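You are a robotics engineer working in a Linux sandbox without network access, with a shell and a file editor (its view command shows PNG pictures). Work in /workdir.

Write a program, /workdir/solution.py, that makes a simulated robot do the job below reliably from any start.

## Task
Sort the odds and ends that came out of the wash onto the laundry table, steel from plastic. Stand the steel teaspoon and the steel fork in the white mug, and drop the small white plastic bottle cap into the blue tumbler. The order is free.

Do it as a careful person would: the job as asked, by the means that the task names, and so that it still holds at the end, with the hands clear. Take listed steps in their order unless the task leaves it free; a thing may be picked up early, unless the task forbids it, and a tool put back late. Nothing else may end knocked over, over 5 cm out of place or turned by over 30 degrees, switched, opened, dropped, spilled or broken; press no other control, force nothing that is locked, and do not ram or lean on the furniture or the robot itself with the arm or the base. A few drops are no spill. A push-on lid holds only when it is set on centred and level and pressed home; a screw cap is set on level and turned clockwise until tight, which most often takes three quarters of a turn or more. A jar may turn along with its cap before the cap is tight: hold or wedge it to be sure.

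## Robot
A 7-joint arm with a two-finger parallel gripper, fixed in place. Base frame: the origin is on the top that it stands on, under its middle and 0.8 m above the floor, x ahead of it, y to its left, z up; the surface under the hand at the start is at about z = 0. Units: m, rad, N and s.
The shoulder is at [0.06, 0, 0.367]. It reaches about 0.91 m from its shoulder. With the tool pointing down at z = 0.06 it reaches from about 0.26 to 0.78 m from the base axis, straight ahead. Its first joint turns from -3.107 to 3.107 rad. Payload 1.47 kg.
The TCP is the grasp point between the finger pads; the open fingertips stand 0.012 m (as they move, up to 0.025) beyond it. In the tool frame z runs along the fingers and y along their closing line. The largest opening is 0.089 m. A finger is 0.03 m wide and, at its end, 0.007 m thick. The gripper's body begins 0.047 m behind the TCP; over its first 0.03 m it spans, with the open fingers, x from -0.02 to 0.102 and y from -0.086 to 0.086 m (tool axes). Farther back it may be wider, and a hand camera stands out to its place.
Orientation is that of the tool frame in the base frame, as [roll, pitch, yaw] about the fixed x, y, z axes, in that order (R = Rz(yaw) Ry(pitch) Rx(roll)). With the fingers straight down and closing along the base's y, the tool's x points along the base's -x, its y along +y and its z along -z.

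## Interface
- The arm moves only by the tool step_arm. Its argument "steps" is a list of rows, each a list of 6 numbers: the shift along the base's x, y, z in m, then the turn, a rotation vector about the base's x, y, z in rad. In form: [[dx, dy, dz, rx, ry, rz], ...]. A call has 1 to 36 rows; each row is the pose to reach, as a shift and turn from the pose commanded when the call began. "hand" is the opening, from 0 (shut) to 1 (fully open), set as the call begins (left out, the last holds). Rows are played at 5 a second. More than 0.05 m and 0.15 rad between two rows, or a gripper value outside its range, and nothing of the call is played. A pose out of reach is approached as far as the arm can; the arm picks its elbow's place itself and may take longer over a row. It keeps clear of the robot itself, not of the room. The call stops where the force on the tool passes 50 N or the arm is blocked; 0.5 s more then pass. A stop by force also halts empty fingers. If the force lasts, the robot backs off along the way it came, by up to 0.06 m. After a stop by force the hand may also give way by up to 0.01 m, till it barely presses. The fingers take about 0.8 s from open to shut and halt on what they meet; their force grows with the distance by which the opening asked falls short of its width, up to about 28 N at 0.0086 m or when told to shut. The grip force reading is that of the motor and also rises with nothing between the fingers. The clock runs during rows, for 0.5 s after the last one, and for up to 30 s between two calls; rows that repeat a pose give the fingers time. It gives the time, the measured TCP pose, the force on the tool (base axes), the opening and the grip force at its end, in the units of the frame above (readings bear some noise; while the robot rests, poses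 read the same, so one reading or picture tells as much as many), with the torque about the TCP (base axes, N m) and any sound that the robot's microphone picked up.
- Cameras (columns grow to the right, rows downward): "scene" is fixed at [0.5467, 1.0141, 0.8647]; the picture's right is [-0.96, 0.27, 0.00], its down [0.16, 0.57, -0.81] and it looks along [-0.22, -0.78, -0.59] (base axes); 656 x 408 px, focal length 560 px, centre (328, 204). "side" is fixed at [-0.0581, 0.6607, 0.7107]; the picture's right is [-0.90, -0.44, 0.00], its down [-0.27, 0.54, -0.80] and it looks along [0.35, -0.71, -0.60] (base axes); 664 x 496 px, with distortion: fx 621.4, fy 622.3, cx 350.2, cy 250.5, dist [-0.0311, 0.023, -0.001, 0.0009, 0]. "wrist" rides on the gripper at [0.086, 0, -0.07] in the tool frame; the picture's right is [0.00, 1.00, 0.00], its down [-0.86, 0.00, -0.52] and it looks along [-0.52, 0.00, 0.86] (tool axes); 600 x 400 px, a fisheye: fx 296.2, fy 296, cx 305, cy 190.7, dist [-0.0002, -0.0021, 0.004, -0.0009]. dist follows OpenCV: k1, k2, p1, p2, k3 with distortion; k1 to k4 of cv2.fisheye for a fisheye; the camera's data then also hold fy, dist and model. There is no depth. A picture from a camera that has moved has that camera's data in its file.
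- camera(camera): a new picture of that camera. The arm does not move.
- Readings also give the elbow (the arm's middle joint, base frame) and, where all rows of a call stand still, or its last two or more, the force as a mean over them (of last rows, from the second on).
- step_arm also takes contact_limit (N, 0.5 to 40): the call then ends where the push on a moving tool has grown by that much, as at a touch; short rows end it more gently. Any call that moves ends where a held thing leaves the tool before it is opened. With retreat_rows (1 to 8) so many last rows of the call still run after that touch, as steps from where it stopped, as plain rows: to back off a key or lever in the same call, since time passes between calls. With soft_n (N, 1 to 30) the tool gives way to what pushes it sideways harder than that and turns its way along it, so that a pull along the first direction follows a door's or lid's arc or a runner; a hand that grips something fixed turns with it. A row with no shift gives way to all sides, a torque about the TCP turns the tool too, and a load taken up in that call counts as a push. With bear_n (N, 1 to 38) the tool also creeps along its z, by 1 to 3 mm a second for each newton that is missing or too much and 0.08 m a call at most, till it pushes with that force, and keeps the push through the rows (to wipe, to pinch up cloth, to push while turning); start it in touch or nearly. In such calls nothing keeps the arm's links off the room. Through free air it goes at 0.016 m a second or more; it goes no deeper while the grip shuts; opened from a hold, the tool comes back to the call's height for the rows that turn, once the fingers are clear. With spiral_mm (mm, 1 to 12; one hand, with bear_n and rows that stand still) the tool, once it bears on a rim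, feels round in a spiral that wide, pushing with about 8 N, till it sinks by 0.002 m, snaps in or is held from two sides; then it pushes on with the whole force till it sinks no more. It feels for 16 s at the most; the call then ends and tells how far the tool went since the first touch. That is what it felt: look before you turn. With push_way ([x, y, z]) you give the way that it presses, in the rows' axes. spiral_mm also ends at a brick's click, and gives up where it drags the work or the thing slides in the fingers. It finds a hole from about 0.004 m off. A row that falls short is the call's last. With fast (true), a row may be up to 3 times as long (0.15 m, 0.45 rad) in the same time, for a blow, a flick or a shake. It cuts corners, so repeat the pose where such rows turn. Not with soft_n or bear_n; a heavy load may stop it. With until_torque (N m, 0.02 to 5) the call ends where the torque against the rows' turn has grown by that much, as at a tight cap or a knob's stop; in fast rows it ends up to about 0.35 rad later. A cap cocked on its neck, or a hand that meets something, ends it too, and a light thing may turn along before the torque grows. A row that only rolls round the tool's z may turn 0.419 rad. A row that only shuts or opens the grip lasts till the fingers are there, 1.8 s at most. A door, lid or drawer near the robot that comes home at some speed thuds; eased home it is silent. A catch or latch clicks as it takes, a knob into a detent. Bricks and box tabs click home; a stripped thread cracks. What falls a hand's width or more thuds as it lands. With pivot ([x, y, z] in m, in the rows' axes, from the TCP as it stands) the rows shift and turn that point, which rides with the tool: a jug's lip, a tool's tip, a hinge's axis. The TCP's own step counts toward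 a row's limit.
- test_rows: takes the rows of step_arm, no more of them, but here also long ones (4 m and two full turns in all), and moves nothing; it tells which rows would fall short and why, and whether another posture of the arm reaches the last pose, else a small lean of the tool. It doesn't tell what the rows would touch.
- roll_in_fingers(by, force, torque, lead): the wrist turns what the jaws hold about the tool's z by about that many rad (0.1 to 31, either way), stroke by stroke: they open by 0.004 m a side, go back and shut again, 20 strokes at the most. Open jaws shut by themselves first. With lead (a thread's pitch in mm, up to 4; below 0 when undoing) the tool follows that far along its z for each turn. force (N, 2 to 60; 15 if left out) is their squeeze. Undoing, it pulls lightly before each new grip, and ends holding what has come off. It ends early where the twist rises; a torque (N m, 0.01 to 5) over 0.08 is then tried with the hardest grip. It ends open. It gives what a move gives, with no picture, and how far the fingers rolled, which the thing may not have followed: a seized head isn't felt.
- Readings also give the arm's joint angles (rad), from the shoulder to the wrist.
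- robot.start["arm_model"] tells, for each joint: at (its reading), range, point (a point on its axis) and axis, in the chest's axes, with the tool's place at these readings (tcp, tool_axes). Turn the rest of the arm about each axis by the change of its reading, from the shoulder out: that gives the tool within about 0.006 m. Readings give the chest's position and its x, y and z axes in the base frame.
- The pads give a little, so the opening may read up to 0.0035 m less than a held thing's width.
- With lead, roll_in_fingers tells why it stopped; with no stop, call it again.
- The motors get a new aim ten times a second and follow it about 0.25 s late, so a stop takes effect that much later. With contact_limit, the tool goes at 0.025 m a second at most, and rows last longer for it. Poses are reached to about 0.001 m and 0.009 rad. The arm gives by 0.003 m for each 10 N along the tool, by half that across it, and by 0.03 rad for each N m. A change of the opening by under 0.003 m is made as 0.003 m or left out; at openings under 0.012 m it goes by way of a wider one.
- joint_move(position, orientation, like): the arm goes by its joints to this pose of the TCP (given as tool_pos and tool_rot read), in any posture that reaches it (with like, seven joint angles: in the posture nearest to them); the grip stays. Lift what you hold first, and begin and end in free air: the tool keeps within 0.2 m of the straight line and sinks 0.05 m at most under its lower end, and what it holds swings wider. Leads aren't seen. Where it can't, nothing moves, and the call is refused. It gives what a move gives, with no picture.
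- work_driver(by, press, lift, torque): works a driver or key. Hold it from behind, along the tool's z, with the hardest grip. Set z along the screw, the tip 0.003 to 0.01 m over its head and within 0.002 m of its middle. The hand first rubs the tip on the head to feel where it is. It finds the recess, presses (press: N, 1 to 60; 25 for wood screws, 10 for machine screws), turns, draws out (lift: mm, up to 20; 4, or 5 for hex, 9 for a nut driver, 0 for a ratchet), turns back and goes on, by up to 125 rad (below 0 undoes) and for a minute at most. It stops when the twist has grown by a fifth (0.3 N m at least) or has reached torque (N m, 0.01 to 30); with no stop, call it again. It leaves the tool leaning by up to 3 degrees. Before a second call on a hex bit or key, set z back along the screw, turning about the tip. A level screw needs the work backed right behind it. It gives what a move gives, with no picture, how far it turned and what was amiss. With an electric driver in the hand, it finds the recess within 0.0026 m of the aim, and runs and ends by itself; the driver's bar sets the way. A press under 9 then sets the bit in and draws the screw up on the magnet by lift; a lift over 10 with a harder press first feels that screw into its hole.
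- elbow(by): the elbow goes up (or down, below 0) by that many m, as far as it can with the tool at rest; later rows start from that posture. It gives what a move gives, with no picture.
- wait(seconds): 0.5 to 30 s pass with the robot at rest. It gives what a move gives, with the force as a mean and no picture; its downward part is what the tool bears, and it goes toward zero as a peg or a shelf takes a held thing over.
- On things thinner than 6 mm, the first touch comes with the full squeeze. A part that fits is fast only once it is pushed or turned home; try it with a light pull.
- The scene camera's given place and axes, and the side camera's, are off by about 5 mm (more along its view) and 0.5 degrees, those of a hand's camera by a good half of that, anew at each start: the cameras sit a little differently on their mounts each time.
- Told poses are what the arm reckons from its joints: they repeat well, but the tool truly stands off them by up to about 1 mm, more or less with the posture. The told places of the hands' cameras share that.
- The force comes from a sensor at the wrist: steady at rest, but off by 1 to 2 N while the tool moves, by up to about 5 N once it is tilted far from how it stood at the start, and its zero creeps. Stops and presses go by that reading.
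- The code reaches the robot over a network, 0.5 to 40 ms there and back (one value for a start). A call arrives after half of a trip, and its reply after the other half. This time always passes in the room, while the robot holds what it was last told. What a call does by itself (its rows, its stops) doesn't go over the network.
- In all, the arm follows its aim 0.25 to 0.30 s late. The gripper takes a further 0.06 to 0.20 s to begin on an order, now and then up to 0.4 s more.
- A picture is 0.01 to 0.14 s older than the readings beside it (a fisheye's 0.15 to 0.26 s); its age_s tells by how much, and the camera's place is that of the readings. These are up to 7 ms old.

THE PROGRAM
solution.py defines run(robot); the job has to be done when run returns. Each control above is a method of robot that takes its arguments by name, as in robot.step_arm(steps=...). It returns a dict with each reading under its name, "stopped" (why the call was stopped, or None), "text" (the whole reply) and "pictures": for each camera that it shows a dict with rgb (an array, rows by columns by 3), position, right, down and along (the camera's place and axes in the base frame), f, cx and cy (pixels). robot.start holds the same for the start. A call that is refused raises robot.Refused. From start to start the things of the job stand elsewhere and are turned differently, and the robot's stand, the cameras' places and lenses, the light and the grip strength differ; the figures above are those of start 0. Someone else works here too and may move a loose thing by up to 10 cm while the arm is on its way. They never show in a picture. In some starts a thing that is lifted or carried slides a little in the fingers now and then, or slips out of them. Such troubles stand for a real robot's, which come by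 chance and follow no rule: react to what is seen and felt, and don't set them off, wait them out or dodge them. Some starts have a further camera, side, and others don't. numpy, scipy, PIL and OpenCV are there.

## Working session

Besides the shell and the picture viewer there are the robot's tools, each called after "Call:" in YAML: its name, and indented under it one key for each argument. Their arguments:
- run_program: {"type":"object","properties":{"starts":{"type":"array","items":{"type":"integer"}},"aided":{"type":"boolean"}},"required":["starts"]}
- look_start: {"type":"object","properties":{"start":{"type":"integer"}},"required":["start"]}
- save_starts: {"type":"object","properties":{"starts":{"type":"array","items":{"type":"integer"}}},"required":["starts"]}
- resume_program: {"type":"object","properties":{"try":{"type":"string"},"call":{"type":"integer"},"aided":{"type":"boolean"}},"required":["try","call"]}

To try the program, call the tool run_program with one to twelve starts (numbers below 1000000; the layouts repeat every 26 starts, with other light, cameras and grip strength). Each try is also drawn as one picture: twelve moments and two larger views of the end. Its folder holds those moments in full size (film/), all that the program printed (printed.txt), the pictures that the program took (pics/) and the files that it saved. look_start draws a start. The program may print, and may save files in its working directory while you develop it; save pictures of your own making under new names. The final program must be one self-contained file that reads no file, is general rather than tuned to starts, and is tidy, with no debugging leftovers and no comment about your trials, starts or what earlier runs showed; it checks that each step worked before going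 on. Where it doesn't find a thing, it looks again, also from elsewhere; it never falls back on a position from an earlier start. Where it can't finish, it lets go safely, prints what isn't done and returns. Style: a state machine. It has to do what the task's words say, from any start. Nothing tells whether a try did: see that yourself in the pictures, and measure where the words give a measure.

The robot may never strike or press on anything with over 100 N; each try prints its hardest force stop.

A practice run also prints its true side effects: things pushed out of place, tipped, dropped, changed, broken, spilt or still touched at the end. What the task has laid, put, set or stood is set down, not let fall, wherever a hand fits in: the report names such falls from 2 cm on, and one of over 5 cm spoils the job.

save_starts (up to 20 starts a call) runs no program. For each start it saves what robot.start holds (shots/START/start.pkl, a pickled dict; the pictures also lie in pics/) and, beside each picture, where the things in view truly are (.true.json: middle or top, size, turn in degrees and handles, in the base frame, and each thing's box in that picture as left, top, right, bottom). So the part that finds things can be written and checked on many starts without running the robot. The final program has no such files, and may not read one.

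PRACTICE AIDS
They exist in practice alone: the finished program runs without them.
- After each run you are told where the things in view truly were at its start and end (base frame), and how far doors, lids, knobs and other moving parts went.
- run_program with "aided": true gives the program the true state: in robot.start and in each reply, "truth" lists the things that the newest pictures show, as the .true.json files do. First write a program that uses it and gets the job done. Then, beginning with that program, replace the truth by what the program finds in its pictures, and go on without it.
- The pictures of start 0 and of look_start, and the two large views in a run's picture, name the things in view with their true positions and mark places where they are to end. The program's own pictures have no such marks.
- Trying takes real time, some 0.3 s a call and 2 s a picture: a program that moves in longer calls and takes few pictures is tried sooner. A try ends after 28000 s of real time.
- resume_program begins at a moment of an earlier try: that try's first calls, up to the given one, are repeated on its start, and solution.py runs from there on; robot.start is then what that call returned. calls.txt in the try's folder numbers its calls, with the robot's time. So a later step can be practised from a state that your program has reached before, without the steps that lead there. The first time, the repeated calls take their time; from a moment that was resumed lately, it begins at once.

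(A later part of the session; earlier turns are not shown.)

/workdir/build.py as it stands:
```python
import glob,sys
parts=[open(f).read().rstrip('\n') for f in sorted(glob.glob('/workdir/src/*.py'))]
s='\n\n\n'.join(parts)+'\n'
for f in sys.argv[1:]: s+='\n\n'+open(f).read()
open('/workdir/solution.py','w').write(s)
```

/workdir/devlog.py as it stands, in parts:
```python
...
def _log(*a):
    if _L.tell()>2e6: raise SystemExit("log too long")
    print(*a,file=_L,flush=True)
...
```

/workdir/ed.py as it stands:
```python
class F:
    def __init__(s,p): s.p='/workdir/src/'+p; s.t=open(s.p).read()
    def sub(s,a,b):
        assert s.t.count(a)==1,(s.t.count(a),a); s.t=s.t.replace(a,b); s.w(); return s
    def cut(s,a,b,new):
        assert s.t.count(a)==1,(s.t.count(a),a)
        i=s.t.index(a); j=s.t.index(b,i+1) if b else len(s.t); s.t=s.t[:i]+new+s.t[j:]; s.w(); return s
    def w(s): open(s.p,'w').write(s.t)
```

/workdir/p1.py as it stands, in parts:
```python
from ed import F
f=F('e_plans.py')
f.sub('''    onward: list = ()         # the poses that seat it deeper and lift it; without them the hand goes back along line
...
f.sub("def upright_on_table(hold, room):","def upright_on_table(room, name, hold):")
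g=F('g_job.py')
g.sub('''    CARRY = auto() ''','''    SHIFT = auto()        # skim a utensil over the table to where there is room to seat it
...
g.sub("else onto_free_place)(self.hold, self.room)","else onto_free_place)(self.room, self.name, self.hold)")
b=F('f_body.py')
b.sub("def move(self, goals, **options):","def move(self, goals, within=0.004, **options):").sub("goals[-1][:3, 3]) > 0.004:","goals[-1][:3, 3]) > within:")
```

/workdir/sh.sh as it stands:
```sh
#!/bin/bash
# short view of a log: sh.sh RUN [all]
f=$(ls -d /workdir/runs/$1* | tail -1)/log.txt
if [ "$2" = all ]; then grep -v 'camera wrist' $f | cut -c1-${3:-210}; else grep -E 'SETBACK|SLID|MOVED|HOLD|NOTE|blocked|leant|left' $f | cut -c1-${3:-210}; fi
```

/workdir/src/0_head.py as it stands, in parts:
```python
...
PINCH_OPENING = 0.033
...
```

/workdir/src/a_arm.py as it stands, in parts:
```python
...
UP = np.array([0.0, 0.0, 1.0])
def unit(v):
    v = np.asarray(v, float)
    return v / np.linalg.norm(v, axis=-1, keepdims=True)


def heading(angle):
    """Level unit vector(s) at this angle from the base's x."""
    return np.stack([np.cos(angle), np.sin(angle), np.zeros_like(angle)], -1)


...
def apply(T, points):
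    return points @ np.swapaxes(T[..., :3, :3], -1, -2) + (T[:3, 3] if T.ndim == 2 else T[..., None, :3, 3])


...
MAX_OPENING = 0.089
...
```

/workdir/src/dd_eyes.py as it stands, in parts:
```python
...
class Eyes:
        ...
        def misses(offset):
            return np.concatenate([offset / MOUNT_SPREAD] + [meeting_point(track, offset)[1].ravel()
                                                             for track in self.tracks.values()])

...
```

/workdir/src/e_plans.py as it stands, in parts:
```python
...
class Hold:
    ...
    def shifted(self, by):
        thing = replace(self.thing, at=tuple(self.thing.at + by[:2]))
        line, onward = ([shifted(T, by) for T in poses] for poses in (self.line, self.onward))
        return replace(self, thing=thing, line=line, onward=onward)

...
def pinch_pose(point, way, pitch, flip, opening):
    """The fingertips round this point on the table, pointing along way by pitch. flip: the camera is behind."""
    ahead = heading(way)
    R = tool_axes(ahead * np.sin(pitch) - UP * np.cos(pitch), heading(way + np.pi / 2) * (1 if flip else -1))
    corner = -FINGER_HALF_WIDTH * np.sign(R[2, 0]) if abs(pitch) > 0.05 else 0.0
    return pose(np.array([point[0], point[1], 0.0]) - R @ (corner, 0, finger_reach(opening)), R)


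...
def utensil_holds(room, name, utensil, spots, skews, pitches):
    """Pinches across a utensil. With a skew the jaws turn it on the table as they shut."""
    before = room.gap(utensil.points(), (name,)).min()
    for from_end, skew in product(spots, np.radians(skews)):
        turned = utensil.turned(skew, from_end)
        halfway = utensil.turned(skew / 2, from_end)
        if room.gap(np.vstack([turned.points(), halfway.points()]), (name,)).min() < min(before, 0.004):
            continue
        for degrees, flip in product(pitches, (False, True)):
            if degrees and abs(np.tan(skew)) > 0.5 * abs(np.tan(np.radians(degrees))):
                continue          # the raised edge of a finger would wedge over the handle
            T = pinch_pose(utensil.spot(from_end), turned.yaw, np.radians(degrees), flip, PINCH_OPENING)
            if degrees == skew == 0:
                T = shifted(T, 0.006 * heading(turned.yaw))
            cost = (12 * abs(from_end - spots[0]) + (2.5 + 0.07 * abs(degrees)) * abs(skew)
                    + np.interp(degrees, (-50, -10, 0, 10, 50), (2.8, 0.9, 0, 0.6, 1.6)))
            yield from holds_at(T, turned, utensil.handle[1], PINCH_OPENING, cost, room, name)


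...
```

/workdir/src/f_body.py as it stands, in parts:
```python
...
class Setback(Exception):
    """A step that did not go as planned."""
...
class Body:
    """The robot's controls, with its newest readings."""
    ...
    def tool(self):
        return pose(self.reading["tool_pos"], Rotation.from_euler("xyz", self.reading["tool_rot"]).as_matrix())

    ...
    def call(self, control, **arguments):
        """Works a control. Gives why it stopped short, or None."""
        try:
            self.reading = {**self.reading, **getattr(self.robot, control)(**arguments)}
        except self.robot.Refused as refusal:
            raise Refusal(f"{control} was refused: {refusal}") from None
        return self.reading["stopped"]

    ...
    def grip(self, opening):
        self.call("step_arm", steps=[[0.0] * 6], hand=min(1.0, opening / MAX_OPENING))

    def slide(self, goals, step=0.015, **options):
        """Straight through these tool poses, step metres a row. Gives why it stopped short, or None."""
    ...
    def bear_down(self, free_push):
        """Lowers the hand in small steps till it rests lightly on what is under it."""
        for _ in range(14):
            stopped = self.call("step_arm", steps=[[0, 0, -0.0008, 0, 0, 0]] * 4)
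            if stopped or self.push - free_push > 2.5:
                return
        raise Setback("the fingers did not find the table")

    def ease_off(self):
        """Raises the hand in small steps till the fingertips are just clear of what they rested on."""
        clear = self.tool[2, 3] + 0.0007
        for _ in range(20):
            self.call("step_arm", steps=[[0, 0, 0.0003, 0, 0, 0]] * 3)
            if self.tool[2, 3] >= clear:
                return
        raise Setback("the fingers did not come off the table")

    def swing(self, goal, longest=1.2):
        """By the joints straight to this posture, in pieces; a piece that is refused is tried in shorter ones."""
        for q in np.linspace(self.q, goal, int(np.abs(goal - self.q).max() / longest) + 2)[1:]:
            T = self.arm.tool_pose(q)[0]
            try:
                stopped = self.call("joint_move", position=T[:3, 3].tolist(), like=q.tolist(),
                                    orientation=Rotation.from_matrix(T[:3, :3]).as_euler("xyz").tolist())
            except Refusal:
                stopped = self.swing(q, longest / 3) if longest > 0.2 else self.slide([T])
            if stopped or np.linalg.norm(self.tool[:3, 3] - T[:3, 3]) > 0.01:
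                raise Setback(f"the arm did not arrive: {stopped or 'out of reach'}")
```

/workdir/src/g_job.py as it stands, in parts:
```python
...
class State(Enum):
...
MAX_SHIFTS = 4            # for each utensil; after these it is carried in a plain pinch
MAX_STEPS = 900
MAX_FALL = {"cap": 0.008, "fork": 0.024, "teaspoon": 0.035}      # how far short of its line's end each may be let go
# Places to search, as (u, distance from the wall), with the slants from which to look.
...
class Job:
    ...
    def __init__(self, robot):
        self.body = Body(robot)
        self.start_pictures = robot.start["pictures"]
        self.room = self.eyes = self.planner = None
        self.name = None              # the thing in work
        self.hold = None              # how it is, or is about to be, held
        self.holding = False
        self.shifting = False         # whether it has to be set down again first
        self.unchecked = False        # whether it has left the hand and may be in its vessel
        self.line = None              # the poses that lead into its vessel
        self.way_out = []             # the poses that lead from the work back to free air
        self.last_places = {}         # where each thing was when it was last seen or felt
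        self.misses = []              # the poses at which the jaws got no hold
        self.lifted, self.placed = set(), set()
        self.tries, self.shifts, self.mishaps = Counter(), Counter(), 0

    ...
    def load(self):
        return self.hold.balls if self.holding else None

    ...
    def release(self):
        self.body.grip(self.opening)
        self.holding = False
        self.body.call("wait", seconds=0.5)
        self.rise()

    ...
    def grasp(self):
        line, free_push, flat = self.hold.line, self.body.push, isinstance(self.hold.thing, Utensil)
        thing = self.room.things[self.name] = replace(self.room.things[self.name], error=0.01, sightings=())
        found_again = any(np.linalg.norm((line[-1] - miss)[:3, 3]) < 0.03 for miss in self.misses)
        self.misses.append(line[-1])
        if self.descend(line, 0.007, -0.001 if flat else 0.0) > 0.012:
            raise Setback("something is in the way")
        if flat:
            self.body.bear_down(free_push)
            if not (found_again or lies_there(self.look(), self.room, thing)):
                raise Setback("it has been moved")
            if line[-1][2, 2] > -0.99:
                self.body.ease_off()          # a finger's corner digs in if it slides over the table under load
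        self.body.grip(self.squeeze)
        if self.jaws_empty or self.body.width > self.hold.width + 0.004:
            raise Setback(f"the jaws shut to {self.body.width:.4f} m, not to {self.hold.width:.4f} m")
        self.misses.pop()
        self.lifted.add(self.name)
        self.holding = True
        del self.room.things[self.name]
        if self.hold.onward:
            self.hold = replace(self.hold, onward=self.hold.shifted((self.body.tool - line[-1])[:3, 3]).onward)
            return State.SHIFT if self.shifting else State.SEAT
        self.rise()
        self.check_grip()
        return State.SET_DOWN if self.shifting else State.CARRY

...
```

View /workdir/runs/052_start3005/film.png

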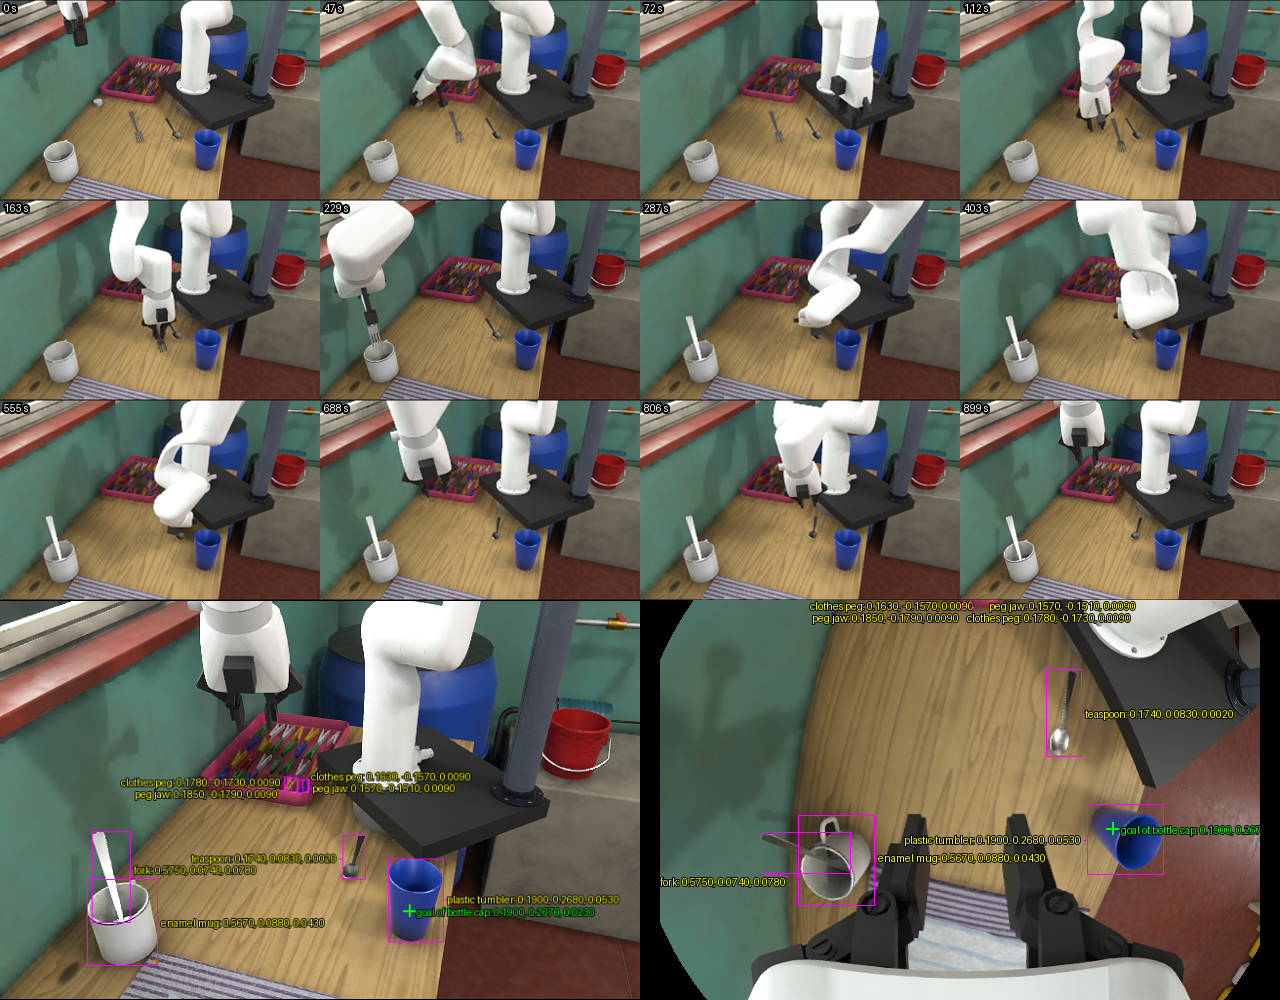

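```bash
cd /workdir && cat probe2.py; cat runs/052_start3005/pics/177_wrist.json; ls runs/052_start3005/pics/*wrist.png | tr '\n' ' ' | sed 's#runs/052_start3005/pics/##g'; sed -n '100,175p' runs/052_start3004/calls.txt | awk '{print $1,$4}' | tr '\n' ';'
```

```text
def run(robot):
    job=Job(robot); job.placed=set(LIFTED); job.start_pictures={}
    for c in ('scene','side','wrist'):
        try: job.start_pictures[c]=job.body.picture(c)
        except Setback: pass
    job.run()
LIFTED=('cap','fork')
MAX_TRIES=4
000_wrist.png 006_wrist.png 012_wrist.png 016_wrist.png 021_wrist.png 028_wrist.png 043_wrist.png 052_wrist.png 061_wrist.png 066_wrist.png 071_wrist.png 077_wrist.png 087_wrist.png 093_wrist.png 098_wrist.png 103_wrist.png 111_wrist.png 119_wrist.png 134_wrist.png 138_wrist.png 143_wrist.png 147_wrist.png 155_wrist.png 166_wrist.png 174_wrist.png 182_wrist.png 186_wrist.png 190_wrist.png 200_wrist.png 207_wrist.png 222_wrist.png 225_wrist.png 229_wrist.png 235_wrist.png 253_wrist.png 257_wrist.png 261_wrist.png 269_wrist.png 291_wrist.png 296_wrist.png 300_wrist.png 310_wrist.png 326_wrist.png 330_wrist.png 334_wrist.png 340_wrist.png 357_wrist.png 361_wrist.png 365_wrist.png 370_wrist.png 388_wrist.png 391_wrist.png 395_wrist.png 400_wrist.png 419_wrist.png 423_wrist.png 427_wrist.png 434_wrist.png 454_wrist.png 459_wrist.png 463_wrist.png 469_wrist.png 490_wrist.png 494_wrist.png 498_wrist.png 506_wrist.png 523_wrist.png 528_wrist.png 532_wrist.png 537_wrist.png 551_wrist.png 554_wrist.png 558_wrist.png 565_wrist.png 586_wrist.png 588_wrist.png 100 joint_move;101 wait;102 camera;103 joint_move;104 joint_move;105 wait;106 camera;107 step_arm;108 joint_move;109 wait;110 camera;111 step_arm;112 step_arm;113 step_arm;114 step_arm;115 step_arm;116 wait;117 camera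;118 step_arm;119 step_arm;120 step_arm;121 step_arm;122 step_arm;123 step_arm;124 step_arm;125 step_arm;126 step_arm;127 joint_move;128 joint_move;129 joint_move;130 joint_move;131 joint_move;132 joint_move;133 joint_move;134 wait;135 camera;136 wait;137 camera;138 wait;139 camera;140 step_arm;141 step_arm;142 wait;143 camera;144 wait;145 camera;146 wait;147 camera;148 step_arm;149 wait;150 step_arm;151 joint_move;152 wait;153 camera;154 joint_move;155 wait;156 camera;157 joint_move;158 wait;159 camera;160 step_arm;161 joint_move;162 wait;163 camera;164 step_arm;165 step_arm;166 step_arm;167 step_arm;168 step_arm;169 wait;170 camera;171 step_arm;172 step_arm;173 step_arm;174 joint_move;175 wait;cat: runs/052_start3005/pics/177_wrist.json: No such file or directory
```

View /workdir/runs/052_start3005/pics/177_wrist.png

```text
The path /workdir/runs/052_start3005/pics/177_wrist.png does not exist. Please provide a valid path.
```

```bash
cd /workdir && cat > probe8.py <<'EOF'
def run(robot):
    b=Body(robot); T0=b.tool
    def where():
        t=[t for t in b.reading.get('truth',[]) if t['name']=='teaspoon']
        if not t: return 'unseen'
        t=t[0]; T=b.tool; a=heading(np.radians(t['yaw'])); c=np.array(t['centre'])
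        corner=apply(T,np.array([-0.015*np.sign(T[2,0]),0,0.025])); y=unit(T[:3,1]*(1,1,0))
        return f"spoon {c} yaw {t['yaw']} corner along {((corner-c)@a+0.065)*1000:.0f} aside {(corner-c)@np.cross(UP,a)*1000:.1f} z {corner[2]*1000:.1f} skew {np.degrees(np.arcsin(y@a)):.0f} pitch {np.degrees(np.arccos(-T[2,2])):.0f} roll {np.degrees(T[2,1]):.1f}"
    def close(w,lim):
        s=b.call('step_arm',steps=[[0,0,-0.00002*(i+1),0,0,0] for i in range(6)],hand=w/MAX_OPENING,contact_limit=lim)
        return f"{b.width*1000:.1f}/{b.push:.1f}/z{b.tool[2,3]*1000:.1f}{'' if not s else '*' if 'as much' in s else '!'+s[:70]}"
    _log('NOTE',b.push,where())
    b.ease_off(); _log('NOTE eased',b.push,where())
    for w in (0.024,0.018,0.014,0.0): _log('NOTE',close(w,8),where())
    b.grip(PINCH_OPENING); b.slide([shifted(b.tool,0.01*UP)]); b.call('wait',seconds=1); _log('NOTE free',b.push,where())
EOF
python build.py devlog.py probe8.py
```

```text
(no output)
```

Call:
resume_program:
  try: "052_start3005"
  call: 177
  aided: true

```text
start 3005: the program ran to its end; ended at 310 s after 13 calls; force stops 0; side effects: none; picture: runs/053_start3005/film.png
truly, at the start (base frame, m): teaspoon middle [0.192, 0.074, 0.002], turned 81.0 degrees; mug top [0.573, 0.101, 0.004], turned -116.0 degrees; fork middle [0.301, -0.001, 0.002], turned 78.0 degrees; bottle cap middle [0.376, -0.205, 0.008], turned 102.0 degrees; plastic tumbler middle [0.19, 0.268, 0.053], turned 130.0 degrees; enamel mug middle [0.567, 0.088, 0.043], turned -116.0 degrees
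truly, at the end (base frame, m): teaspoon middle [0.189, 0.076, 0.002], turned 73.0 degrees; fork middle [0.575, 0.074, 0.078], turned 89.0 degrees; bottle cap middle [0.187, 0.266, 0.012], turned 159.0 degrees; plastic tumbler middle [0.19, 0.268, 0.053], turned 130.0 degrees; peg jaw middle [0.157, -0.151, 0.009], turned to -0.0 degrees (shut 0.0, open 18.0); clothes peg middle [0.163, -0.157, 0.009], turned -132.0 degrees; clothes peg middle [0.178, -0.173, 0.009], turned 48.0 degrees; peg jaw middle [0.185, -0.179, 0.009], turned to -0.0 degrees (shut 0.0, open 18.0); clothes peg middle [0.2, -0.195, 0.009], turned 48.0 degrees; peg jaw middle [0.207, -0.201, 0.009], turned to -0.0 degrees (shut 0.0, open 18.0); peg jaw middle [0.222, -0.217, 0.009], turned to -0.0 degrees (shut 0.0, open 18.0); clothes peg middle [0.229, -0.223, 0.009], turned -131.0 degrees; clothes peg middle [0.098, -0.209, 0.009], turned 46.0 degrees; peg jaw middle [0.104, -0.216, 0.009], turned to -0.0 degrees (shut 0.0, open 18.0); clothes peg middle [0.12, -0.231, 0.009], turned 46.0 degrees; clothes peg middle [0.244, -0.239, 0.009], turned 49.0 degrees
truly, parts that move: peg jaw turns from 0 (shut) to 18 (open) degrees: -0 at the start, -0 to -0 on the way, -0 at the end; peg jaw turns from 0 (shut) to 18 (open) degrees: -0 at the start, -0 to -0 on the way, -0 at the end; peg jaw turns from 0 (shut) to 18 (open) degrees: -0 at the start, -0 to -0 on the way, -0 at the end; peg jaw turns from 0 (shut) to 18 (open) degrees: -0 at the start, -0 to -0 on the way, -0 at the end; peg jaw turns from 0 (shut) to 18 (open) degrees: -0 at the start, -0 to -0 on the way, -0 at the end; peg jaw turns from 0 (shut) to 18 (open) degrees: -0 at the start, -0 to -0 on the way, -0 at the end; peg jaw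 turns from 0 (shut) to 18 (open) degrees: -0 at the start, -0 to -0 on the way, -0 at the end; peg jaw turns from 0 (shut) to 18 (open) degrees: -0 at the start, -0 to -0 on the way, -0 at the end
```

```bash
cd /workdir; ./sh.sh 053 all 230
```

```text
NOTE 4.8 spoon [0.192 0.074 0.002] yaw 81.0 corner along 63 aside 0.4 z -0.1 skew 15 pitch 45 roll 0.0
  1 step_arm  cl= t=293.2 p=[0.1943 0.0789 0.0282] f=[-0.4 -0.2  4.8] m=[ 0.06  0.07 -0.02] w=0.0329 g=0.0   
  2 step_arm  cl= t=294.4 p=[0.1943 0.0789 0.0282] f=[ 0.  -0.3  4.7] m=[ 0.07  0.11 -0.05] w=0.0329 g=0.0   
  3 step_arm  cl= t=295.5 p=[0.1943 0.0789 0.0282] f=[0.1 0.2 0.7] m=[ 0.08  0.08 -0.05] w=0.0329 g=0.1   
  4 step_arm  cl= t=296.7 p=[0.1943 0.0789 0.0282] f=[-0.2  0.2  0.7] m=[ 0.06  0.08 -0.02] w=0.0329 g=0.2   
  5 step_arm  cl= t=297.9 p=[0.1943 0.0789 0.0282] f=[-0.6 -0.1  0.9] m=[0.1  0.03 0.  ] w=0.0329 g=0.1   
  6 step_arm  cl= t=299.0 p=[0.1944 0.0791 0.0292] f=[-0.3 -0.1  0.6] m=[ 0.1   0.04 -0.02] w=0.0329 g=0.1   
NOTE eased 0.6 spoon [0.192 0.074 0.002] yaw 81.0 corner along 64 aside 0.3 z 0.9 skew 15 pitch 45 roll 0.0
  7 step_arm 0.2696629213483146 cl=8 t=301.2 p=[0.1944 0.0791 0.0291] f=[-0.6 -0.1  0.6] m=[0.11 0.01 0.01] w=0.0239 g=0.0   
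NOTE 23.9/0.6/z29.1 spoon [0.192 0.074 0.002] yaw 81.0 corner along 64 aside 0.3 z 0.8 skew 15 pitch 45 roll 0.0
  8 step_arm 0.20224719101123595 cl=8 t=303.1 p=[0.1944 0.0791 0.0291] f=[-0.2  0.1  0.7] m=[ 0.11  0.05 -0.02] w=0.0179 g=0.0   
NOTE 17.9/0.7/z29.1 spoon [0.192 0.074 0.002] yaw 81.0 corner along 64 aside 0.3 z 0.8 skew 15 pitch 45 roll 0.0
  9 step_arm 0.15730337078651688 cl=8 t=305.1 p=[0.1944 0.0791 0.0291] f=[-0.4  0.   0.6] m=[ 0.11  0.02 -0.01] w=0.014 g=0.0   
NOTE 14.0/0.6/z29.1 spoon [0.192 0.074 0.002] yaw 81.0 corner along 64 aside 0.3 z 0.8 skew 15 pitch 45 roll 0.0
  10 step_arm 0.0 cl=8 t=306.4 p=[0.195  0.0797 0.0309] f=[-0.4  0.1  0.5] m=[ 0.07  0.01 -0.01] w=0.0 g=22.1  TOUCH 
NOTE 0.0/0.5/z30.9* spoon [0.193 0.075 0.002] yaw 73.0 corner along 63 aside 0.3 z 2.6 skew 7 pitch 45 roll 0.0
   MOVED teaspoon [0.193, 0.075, 0.002] -> [0.189, 0.076, 0.002] 73.0 0
  11 step_arm 0.3707865168539326 cl= t=307.5 p=[0.195  0.0796 0.0309] f=[-0.3  0.   0.6] m=[ 0.1   0.04 -0.03] w=0.0329 g=0.2   
  12 step_arm  cl= t=308.3 p=[0.1951 0.0797 0.0407] f=[-0.1 -0.1  0.7] m=[ 0.11  0.05 -0.05] w=0.0329 g=0.0   
NOTE free 0.5 spoon [0.189 0.076 0.002] yaw 73.0 corner along 63 aside -3.9 z 12.4 skew 7 pitch 45 roll 0.0
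```

```bash
cd /workdir; cat > probe9.py <<'EOF'
def run(robot):
    b=Body(robot); rng=np.random.default_rng(2); side=unit(b.tool[:3,1]*(1,1,0))
    def spoon():
        t=_J['truth']['teaspoon']; return np.array(t['centre']),np.radians(t['yaw'])
    def cz():
        T=b.tool; return apply(T,np.array([-0.015*np.sign(T[2,0]),0,0.025]))[2]*1000
    def close(w,lim):
        s=b.call('step_arm',steps=[[0,0,-0.00001*(i+1),0,0,0] for i in range(6)],hand=w/MAX_OPENING,contact_limit=lim)
        return f"{b.width*1000:.1f}/{b.push:.1f}/z{cz():.1f}{'' if not s else '*' if 'as much' in s else '!'+s[:70]}"
    def unload(free):
        for _ in range(20):
            b.call('step_arm',steps=[[0,0,0.0003,0,0,0]]*3)
            if b.push-free<1: return
    def pinch(tag,mode,free):
        a=f'{b.push:.1f}/z{cz():.1f}'
        if mode!='loaded': b.ease_off(); a+=f' -> {b.push:.1f}/z{cz():.1f}'
        if mode=='deep':
            b.grip(0.019); b.bear_down(free); a+=f' -> {b.push:.1f}/z{cz():.1f}'; unload(free); a+=f' -> {b.push:.1f}/z{cz():.1f}'
        a+=' | '+close(0.0,20 if mode=='loaded' else 8); b.grip(0.0)
        return f'{tag} {mode} {a} | {b.width*1000:.1f}/{b.push:.1f}'
    _log('NOTE',pinch('first','deep',0.2))
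    by=np.array([0.116,-0.017,0]); T=b.tool
    b.slide([shifted(T,0.011*UP)]); b.slide([shifted(T,0.011*UP+by)]); b.slide([shifted(T,by-0.003*UP)],step=0.002,contact_limit=2.5); b.grip(PINCH_OPENING)
    plan=[(-15,0,'deep')]*3+[(-30,0,'deep'),(-30,1,'deep'),(-30,1,'deep'),(15,0,'deep'),(15,0,'deep'),(30,0,'deep'),(30,1,'deep'),(30,1,'deep')]+[(45,0,'deep')]*2+[(45,1,'deep')]*4
    for deg,sk,mode in plan:
        b.slide([shifted(b.tool,0.012*UP)])
        c,yaw=spoon(); point=c+heading(yaw)*(-0.005); yaw2=yaw+sk*np.radians(15)*(1 if yaw<np.radians(49) else -1)
        T=pinch_pose(point+side*rng.uniform(-0.002,0.002),yaw2,np.radians(deg),side@heading(yaw+np.pi/2)>0,PINCH_OPENING)
        b.slide([shifted(T,0.015*UP)]); free=b.push
        b.slide([shifted(T,0.001*UP)],step=0.0015,contact_limit=2.5); b.bear_down(free)
        a=pinch(f'{deg} skew {sk}',mode,free)
        b.slide([shifted(b.tool,0.011*UP)]); w=b.width; z=spoon()[0][2]
        b.slide([shifted(b.tool,-0.013*UP)],step=0.002,contact_limit=2.5); b.grip(PINCH_OPENING)
        _log('NOTE',a,f'| lifted {w*1000:.1f} z {z}')
    b.slide([shifted(b.tool,0.05*UP)])
EOF
python build.py devlog.py probe9.py
```

```text
(no output)
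```

Call:
resume_program:
  try: "048_start2032"
  call: 179
  aided: true

```text
start 2032: the program ran to its end; ended at 814 s after 409 calls; force stops 0; side effects: none; picture: runs/054_start2032/film.png
truly, at the start (base frame, m): teaspoon middle [0.251, -0.016, 0.002], turned 49.0 degrees; mug top [0.631, 0.093, 0.004], turned 46.0 degrees; fork middle [0.518, -0.023, 0.002], turned -128.0 degrees; bottle cap middle [0.293, -0.125, 0.008], turned -178.0 degrees; plastic tumbler middle [0.237, 0.129, 0.053], turned 101.0 degrees; laundry window casement middle [0.447, -0.329, 0.692], turned to 0.0 degrees (shut 0.0, open 70.0); clothes peg middle [0.26, -0.324, 0.009], turned -132.0 degrees; peg jaw middle [0.253, -0.318, 0.009], turned to -0.0 degrees (shut 0.0, open 18.0); peg jaw middle [0.237, -0.302, 0.009], turned to -0.0 degrees (shut 0.0, open 18.0); clothes peg middle [0.231, -0.296, 0.009], turned 42.0 degrees; peg jaw middle [0.215, -0.28, 0.009], turned to -0.0 degrees (shut 0.0, open 18.0); clothes peg middle [0.208, -0.274, 0.009], turned 49.0 degrees; clothes peg middle [0.194, -0.259, 0.009], turned -131.0 degrees; peg jaw middle [0.2, -0.382, 0.009], turned to -0.0 degrees (shut 0.0, open 18.0); clothes peg middle [0.194, -0.377, 0.009], turned 49.0 degrees; peg jaw middle [0.187, -0.253, 0.009], turned to -0.0 degrees (shut 0.0, open 18.0)
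truly, at the end (base frame, m): teaspoon middle [0.27, -0.027, 0.002], turned 56.0 degrees; mug top [0.631, 0.093, 0.004], turned 47.0 degrees; fork middle [0.657, 0.092, 0.077], turned 178.0 degrees; plastic tumbler middle [0.237, 0.129, 0.053], turned 101.0 degrees; clothes peg middle [0.165, -0.23, 0.009], turned 48.0 degrees; peg jaw middle [0.171, -0.236, 0.009], turned to -0.0 degrees (shut 0.0, open 18.0); peg jaw middle [0.187, -0.253, 0.009], turned to -0.0 degrees (shut 0.0, open 18.0); clothes peg middle [0.194, -0.259, 0.009], turned -131.0 degrees; clothes peg middle [0.208, -0.274, 0.009], turned 49.0 degrees; peg jaw middle [0.215, -0.28, 0.009], turned to -0.0 degrees (shut 0.0, open 18.0); clothes peg middle [0.231, -0.296, 0.009], turned 42.0 degrees; peg jaw middle [0.237, -0.302, 0.009], turned to -0.0 degrees (shut 0.0, open 18.0); peg jaw middle [0.253, -0.318, 0.009], turned to -0.0 degrees (shut 0.0, open 18.0); clothes peg middle [0.26, -0.324, 0.009], turned -132.0 degrees; peg jaw middle [0.135, -0.317, 0.009], turned to -0.0 degrees (shut 0.0, open 18.0); clothes peg middle [0.15, -0.333, 0.009], turned 46.0 degrees
truly, parts that move: laundry window casement turns from 0 (shut) to 70 (open) degrees: 0 at the start, 0 to 0 on the way, 0 at the end; peg jaw turns from 0 (shut) to 18 (open) degrees: -0 at the start, -0 to -0 on the way, -0 at the end; peg jaw turns from 0 (shut) to 18 (open) degrees: -0 at the start, -0 to -0 on the way, -0 at the end; peg jaw turns from 0 (shut) to 18 (open) degrees: -0 at the start, -0 to -0 on the way, -0 at the end; peg jaw turns from 0 (shut) to 18 (open) degrees: -0 at the start, -0 to -0 on the way, -0 at the end; peg jaw turns from 0 (shut) to 18 (open) degrees: -0 at the start, -0 to -0 on the way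, -0 at the end; peg jaw turns from 0 (shut) to 18 (open) degrees: -0 at the start, -0 to -0 on the way, -0 at the end; peg jaw turns from 0 (shut) to 18 (open) degrees: -0 at the start, -0 to -0 on the way, -0 at the end
```

```bash
cd /workdir; ./sh.sh 054 | grep -v MOVED
```

```text
NOTE first deep 4.0/z-0.2 -> -0.2/z0.8 -> 4.2/z0.3 -> 0.5/z0.3 | 10.1/0.3/z0.3 | 10.1/0.3
NOTE -15 skew 0 deep 2.8/z-0.3 -> 0.1/z0.8 -> 4.3/z0.3 -> 0.7/z0.3 | 10.1/0.1/z0.3 | 10.1/0.2 | lifted 10.1 z 0.013
NOTE -15 skew 0 deep 3.9/z-0.2 -> 0.3/z0.8 -> 4.1/z0.3 -> 0.8/z0.4 | 10.1/0.3/z0.4 | 10.1/0.3 | lifted 10.1 z 0.013
NOTE -15 skew 0 deep 4.4/z-0.1 -> 0.1/z0.7 -> 3.6/z0.3 -> 0.5/z0.4 | 10.1/-0.1/z0.3 | 10.1/0.0 | lifted 10.1 z 0.013
NOTE -30 skew 0 deep 4.1/z-0.3 -> 0.5/z0.9 -> 4.5/z0.5 -> 0.5/z0.5 | 10.1/0.4/z0.5 | 10.1/0.3 | lifted 10.1 z 0.013
NOTE -30 skew 1 deep 3.0/z-0.3 -> 0.0/z0.7 -> 4.0/z0.2 -> 0.2/z0.2 | 0.0/4.3/z1.9* | 0.0/4.3 | lifted 0.0 z 0.002
NOTE -30 skew 1 deep 4.7/z-0.1 -> 0.3/z0.9 -> 4.1/z0.1 -> 1.0/z0.3 | 0.0/5.7/z2.1* | 0.0/5.8 | lifted 0.0 z 0.002
NOTE 15 skew 0 deep 3.3/z-0.4 -> -0.5/z0.7 -> 3.3/z0.2 -> -0.1/z0.2 | 10.1/-0.4/z0.2 | 10.1/-0.3 | lifted 10.1 z 0.013
NOTE 15 skew 0 deep 3.1/z-0.2 -> -0.4/z0.9 -> 3.4/z0.4 -> -0.4/z0.4 | 10.1/-0.2/z0.4 | 10.1/-0.6 | lifted 10.1 z 0.013
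NOTE 30 skew 0 deep 1.9/z-0.1 -> -1.0/z0.9 -> 2.7/z0.5 -> -0.8/z0.5 | 10.1/-1.1/z0.5 | 10.1/-0.9 | lifted 10.1 z 0.013
NOTE 30 skew 1 deep 2.2/z-0.2 -> -0.6/z0.7 -> 2.9/z0.1 -> -0.5/z0.2 | 0.0/0.7/z2.2* | 0.0/0.6 | lifted 0.0 z 0.002
NOTE 30 skew 1 deep 1.8/z-0.1 -> -1.2/z1.0 -> 2.2/z0.2 -> -1.0/z0.3 | 0.0/-1.1/z2.3* | 0.0/-1.0 | lifted 0.0 z 0.002
NOTE 45 skew 0 deep 2.5/z-0.2 -> -1.4/z0.9 -> 2.3/z0.2 -> -1.1/z0.2 | 10.1/-1.5/z0.2 | 10.1/-1.6 | lifted 10.1 z 0.013
NOTE 45 skew 0 deep 1.1/z-0.3 -> -1.6/z0.7 -> 2.0/z0.1 -> -1.3/z0.2 | 10.1/-1.5/z0.1 | 10.1/-1.3 | lifted 10.1 z 0.013
NOTE 45 skew 1 deep 2.4/z-0.1 -> -1.2/z0.9 -> 2.5/z0.1 -> -0.8/z0.1 | 10.1/0.4/z0.5 | 10.1/0.3 | lifted 10.1 z 0.013
NOTE 45 skew 1 deep 1.4/z-0.2 -> -1.6/z0.9 -> 1.9/z0.2 -> -1.6/z0.2 | 10.1/-0.3/z0.6 | 10.1/-0.3 | lifted 10.1 z 0.013
NOTE 45 skew 1 deep 2.2/z-0.2 -> -1.2/z0.8 -> 2.4/z0.1 -> -0.8/z0.2 | 10.1/0.1/z0.5 | 10.1/0.5 | lifted 10.1 z 0.013
NOTE 45 skew 1 deep 2.2/z-0.1 -> -1.9/z0.8 -> 1.7/z0.2 -> -1.5/z0.2 | 10.1/0.0/z0.5 | 10.1/0.1 | lifted 10.1 z 0.013
```

```bash
cd /workdir; python - <<'EOF'
from ed import F
f=F('f_body.py')
f.cut('    def ease_off(self):','    def swing(','''    def ease_off(self, free_push=-np.inf):
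        """Raises the hand in small steps till it is just clear of the table, or bears no more than free_push."""
        clear = self.tool[2, 3] + 0.0007
        for _ in range(20):
            self.call("step_arm", steps=[[0, 0, 0.0003, 0, 0, 0]] * 3)
            if self.tool[2, 3] >= clear or self.push - free_push < 1:
                return
        raise Setback("the fingers did not come off the table")

    def close_in(self, opening, free_push):
        """Narrows the jaws of a tilted hand that rests on the table, and leaves their corners there without load.

        A corner that slides over the table under load digs in, and the fingers reach farther as they begin to shut."""
        self.ease_off()
        self.grip(opening)
        self.bear_down(free_push)
        self.ease_off(free_push)

''')
g=F('g_job.py')
g.sub('''                self.body.ease_off()          # a finger's corner digs in if it slides over the table under load
''','''                self.body.close_in(self.hold.width + 0.007, free_push)
''')
g.sub('''        if self.jaws_empty or self.body.width > self.hold.width + 0.004:
            raise Setback(f"the jaws shut''','''        if self.jaws_empty or self.body.width > self.hold.width + 0.004:
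            self.empty_grasps += 1
            raise Setback(f"the jaws shut''')
g.sub('''        self.misses.pop()
''','''        self.misses.pop()
        self.empty_grasps = 0
''')
g.sub('''        self.lifted, self.placed = set(), set()
''','''        self.empty_grasps = 0         # how many of those came in a row
        self.lifted, self.placed = set(), set()
''')
g.sub('''        self.body.grip(self.opening)
        for self.hold, postures''','''        if self.empty_grasps >= MAX_EMPTY_GRASPS:
            self.empty_grasps = 0
            return State.DRAG
        self.body.grip(self.opening)
        for self.hold, postures''')
g.sub('''MAX_STEPS = 900
''','''MAX_EMPTY_GRASPS = 2      # in a row; after these the thing is dragged to where the hand has more room
MAX_STEPS = 900
''')
e=F('e_plans.py')
e.sub("abs(np.tan(skew)) > 0.5 * abs(","abs(np.tan(skew)) > 0.3 * abs(")
EOF
awk 'length>120' src/*.py; export OMP_NUM_THREADS=1; time python t16.py f 2>&1 | cut -c1-220
```

```text
 0 f: skim(0B 16cm -60) | f 0As  way   45 lean 28 c=0.7 dq=1.8 skim(-30B 14cm 30) | t 0As  way   45 lean 20 c=2.3 dq=2.2 [16s]
 1 f: skim(30A 10cm 30) | f 0As  way  -44 lean 10 c=1.2 dq=2.7 skim(0A 9cm -0) | t 0As  way  -14 lean 10 c=2.5 dq=3.5 [14s]
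 2 f: | f 0Bs  way  -45 lean 28 c=1.1 dq=2.5 skim(0B 3cm 60) | t 0Bs  way  -75 lean 10 c=2.6 dq=4.3 [8s]
 3 f: | f 0A   way  -30 lean 20 c=1.1 dq=2.6 skim(0B 2cm -120) | t 0As  way  -60 lean 10 c=2.3 dq=3.0 [15s]
 4 f: skim(-45A 11cm -0) | f 0As  way   45 lean 10 c=1.1 dq=2.3 skim(-30B 12cm 0) | t 0As  way   45 lean 20 c=2.3 dq=2.3 [15s]
 5 f: | f 0As  way   45 lean 20 c=1.2 dq=2.2 skim(15B 18cm 0) | t 0As  way   60 lean 20 c=2.5 dq=2.5 [11s]
 6 f: | f 0As  way    0 lean 20 c=1.1 dq=2.7 skim(0A 22cm 30) | t 0Bs  way  -60 lean 10 c=2.3 dq=2.7 [12s]
 7 f: skim(-15B 14cm -90) | f 0As  way   45 lean 20 c=0.8 dq=2.1 shift | t 0As  way   15 lean 10 c=2.5 dq=3.4 [14s]
 8 f: skim(0B 6cm -30) | f 0Bs  way  -15 lean 28 c=1.0 dq=2.4 skim(0A 3cm -30) | t 0As  way  -46 lean 10 c=2.3 dq=2.7 [16s]
 9 f: | f 0Bs  way   60 lean 20 c=0.9 dq=1.8 skim(30A 8cm -30) | t 0As  way   60 lean 20 c=2.4 dq=2.3 [10s]
10 f: | f 0Bs  way    0 lean 20 c=0.9 dq=2.0 skim(-15B 12cm -30) | t 0As  way  -30 lean 10 c=2.3 dq=3.1 [10s]
11 f: skim(15B 6cm 0) | f 0As  way  -45 lean 28 c=0.9 dq=2.5 skim(-15B 17cm -30) | t 0Bs  way  -75 lean 10 c=2.3 dq=3.0 [14s]
12 f: | f 0Bs  way  -61 lean 28 c=1.0 dq=2.7 shift | t 0Bs  way  -61 lean 20 c=2.8 dq=4.2 [11s]
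13 f: | f 0As  way   45 lean 28 c=0.8 dq=2.0 skim(0A 4cm -90) | t 0Bs  way   15 lean 10 c=2.3 dq=2.2 [11s]
14 f: skim(15A 27cm 0) | f 0Bs  way  120 lean 28 c=0.9 dq=1.6 | t 0As  way   90 lean 10 c=2.4 dq=2.9 [11s]
15 f: | f 0As  way   45 lean 28 c=0.8 dq=2.2 skim(-45A 15cm 0) | t 0As  way   45 lean 20 c=2.3 dq=2.2 [9s]
16 f: skim(0B 6cm 30) | f 0As  way  -30 lean 28 c=1.0 dq=2.8 skim(30A 8cm 30) | t 0As  way  -60 lean 10 c=2.3 dq=2.9 [16s]
17 f: | f 0As  way   45 lean 10 c=1.1 dq=2.1 skim(0B 10cm -30) | t 0As  way   45 lean 20 c=2.2 dq=2.1 [11s]
18 f: skim(-30B 13cm 60) | f 0Bs  way   15 lean 10 c=1.2 dq=1.8 | t 0As  way  -15 lean 10 c=2.3 dq=2.5 [11s]
19 f: | f 0As  way   46 lean 20 c=0.8 dq=2.2 skim(0A 11cm 30) | t 0As  way   46 lean 20 c=2.2 dq=2.1 [12s]
20 f: | f 0As  way  -60 lean 20 c=0.9 dq=2.5 skim(-15B 11cm 30) skim(0B 11cm 30) | t 0As  way  -30 lean 10 c=2.5 dq=3.6 [18s]
21 f: skim(0B 14cm -90) | f 0As  way   60 lean 20 c=0.8 dq=2.1 skim(0B 19cm 60) | t 0As  way   60 lean 20 c=2.4 dq=2.9 [16s]
22 f: skim(0A 2cm -30) | f 0As  way   45 lean 28 c=0.7 dq=1.9 skim(0A 12cm -60) | t 0As  way   75 lean 10 c=2.6 dq=3.2 [15s]
23 f: skim(0B 13cm 30) | f 0As  way   29 lean 10 c=1.1 dq=2.1 skim(-15B 17cm -30) | t 0As  way   59 lean 10 c=2.2 dq=2.3 [16s]
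24 f: skim(30A 11cm 30) | f 0As  way  -45 lean 28 c=0.9 dq=2.4 skim(-15A 23cm 90) | t 0As  way  -75 lean 10 c=2.3 dq=2.7 [13s]
25 f: skim(-15A 8cm -30) | f 0Bs  way -106 lean 28 c=1.0 dq=3.3 skim(30A 18cm 0) | t 0As  way  -76 lean 10 c=2.2 dq=2.9 [16s]
real	3m0.920s
user	5m48.153s
sys	0m4.047s
```

```bash
cd /workdir && python build.py && cp solution.py old/solution_055.py && cp -r src old/src_055
```

```text
(no output)
```

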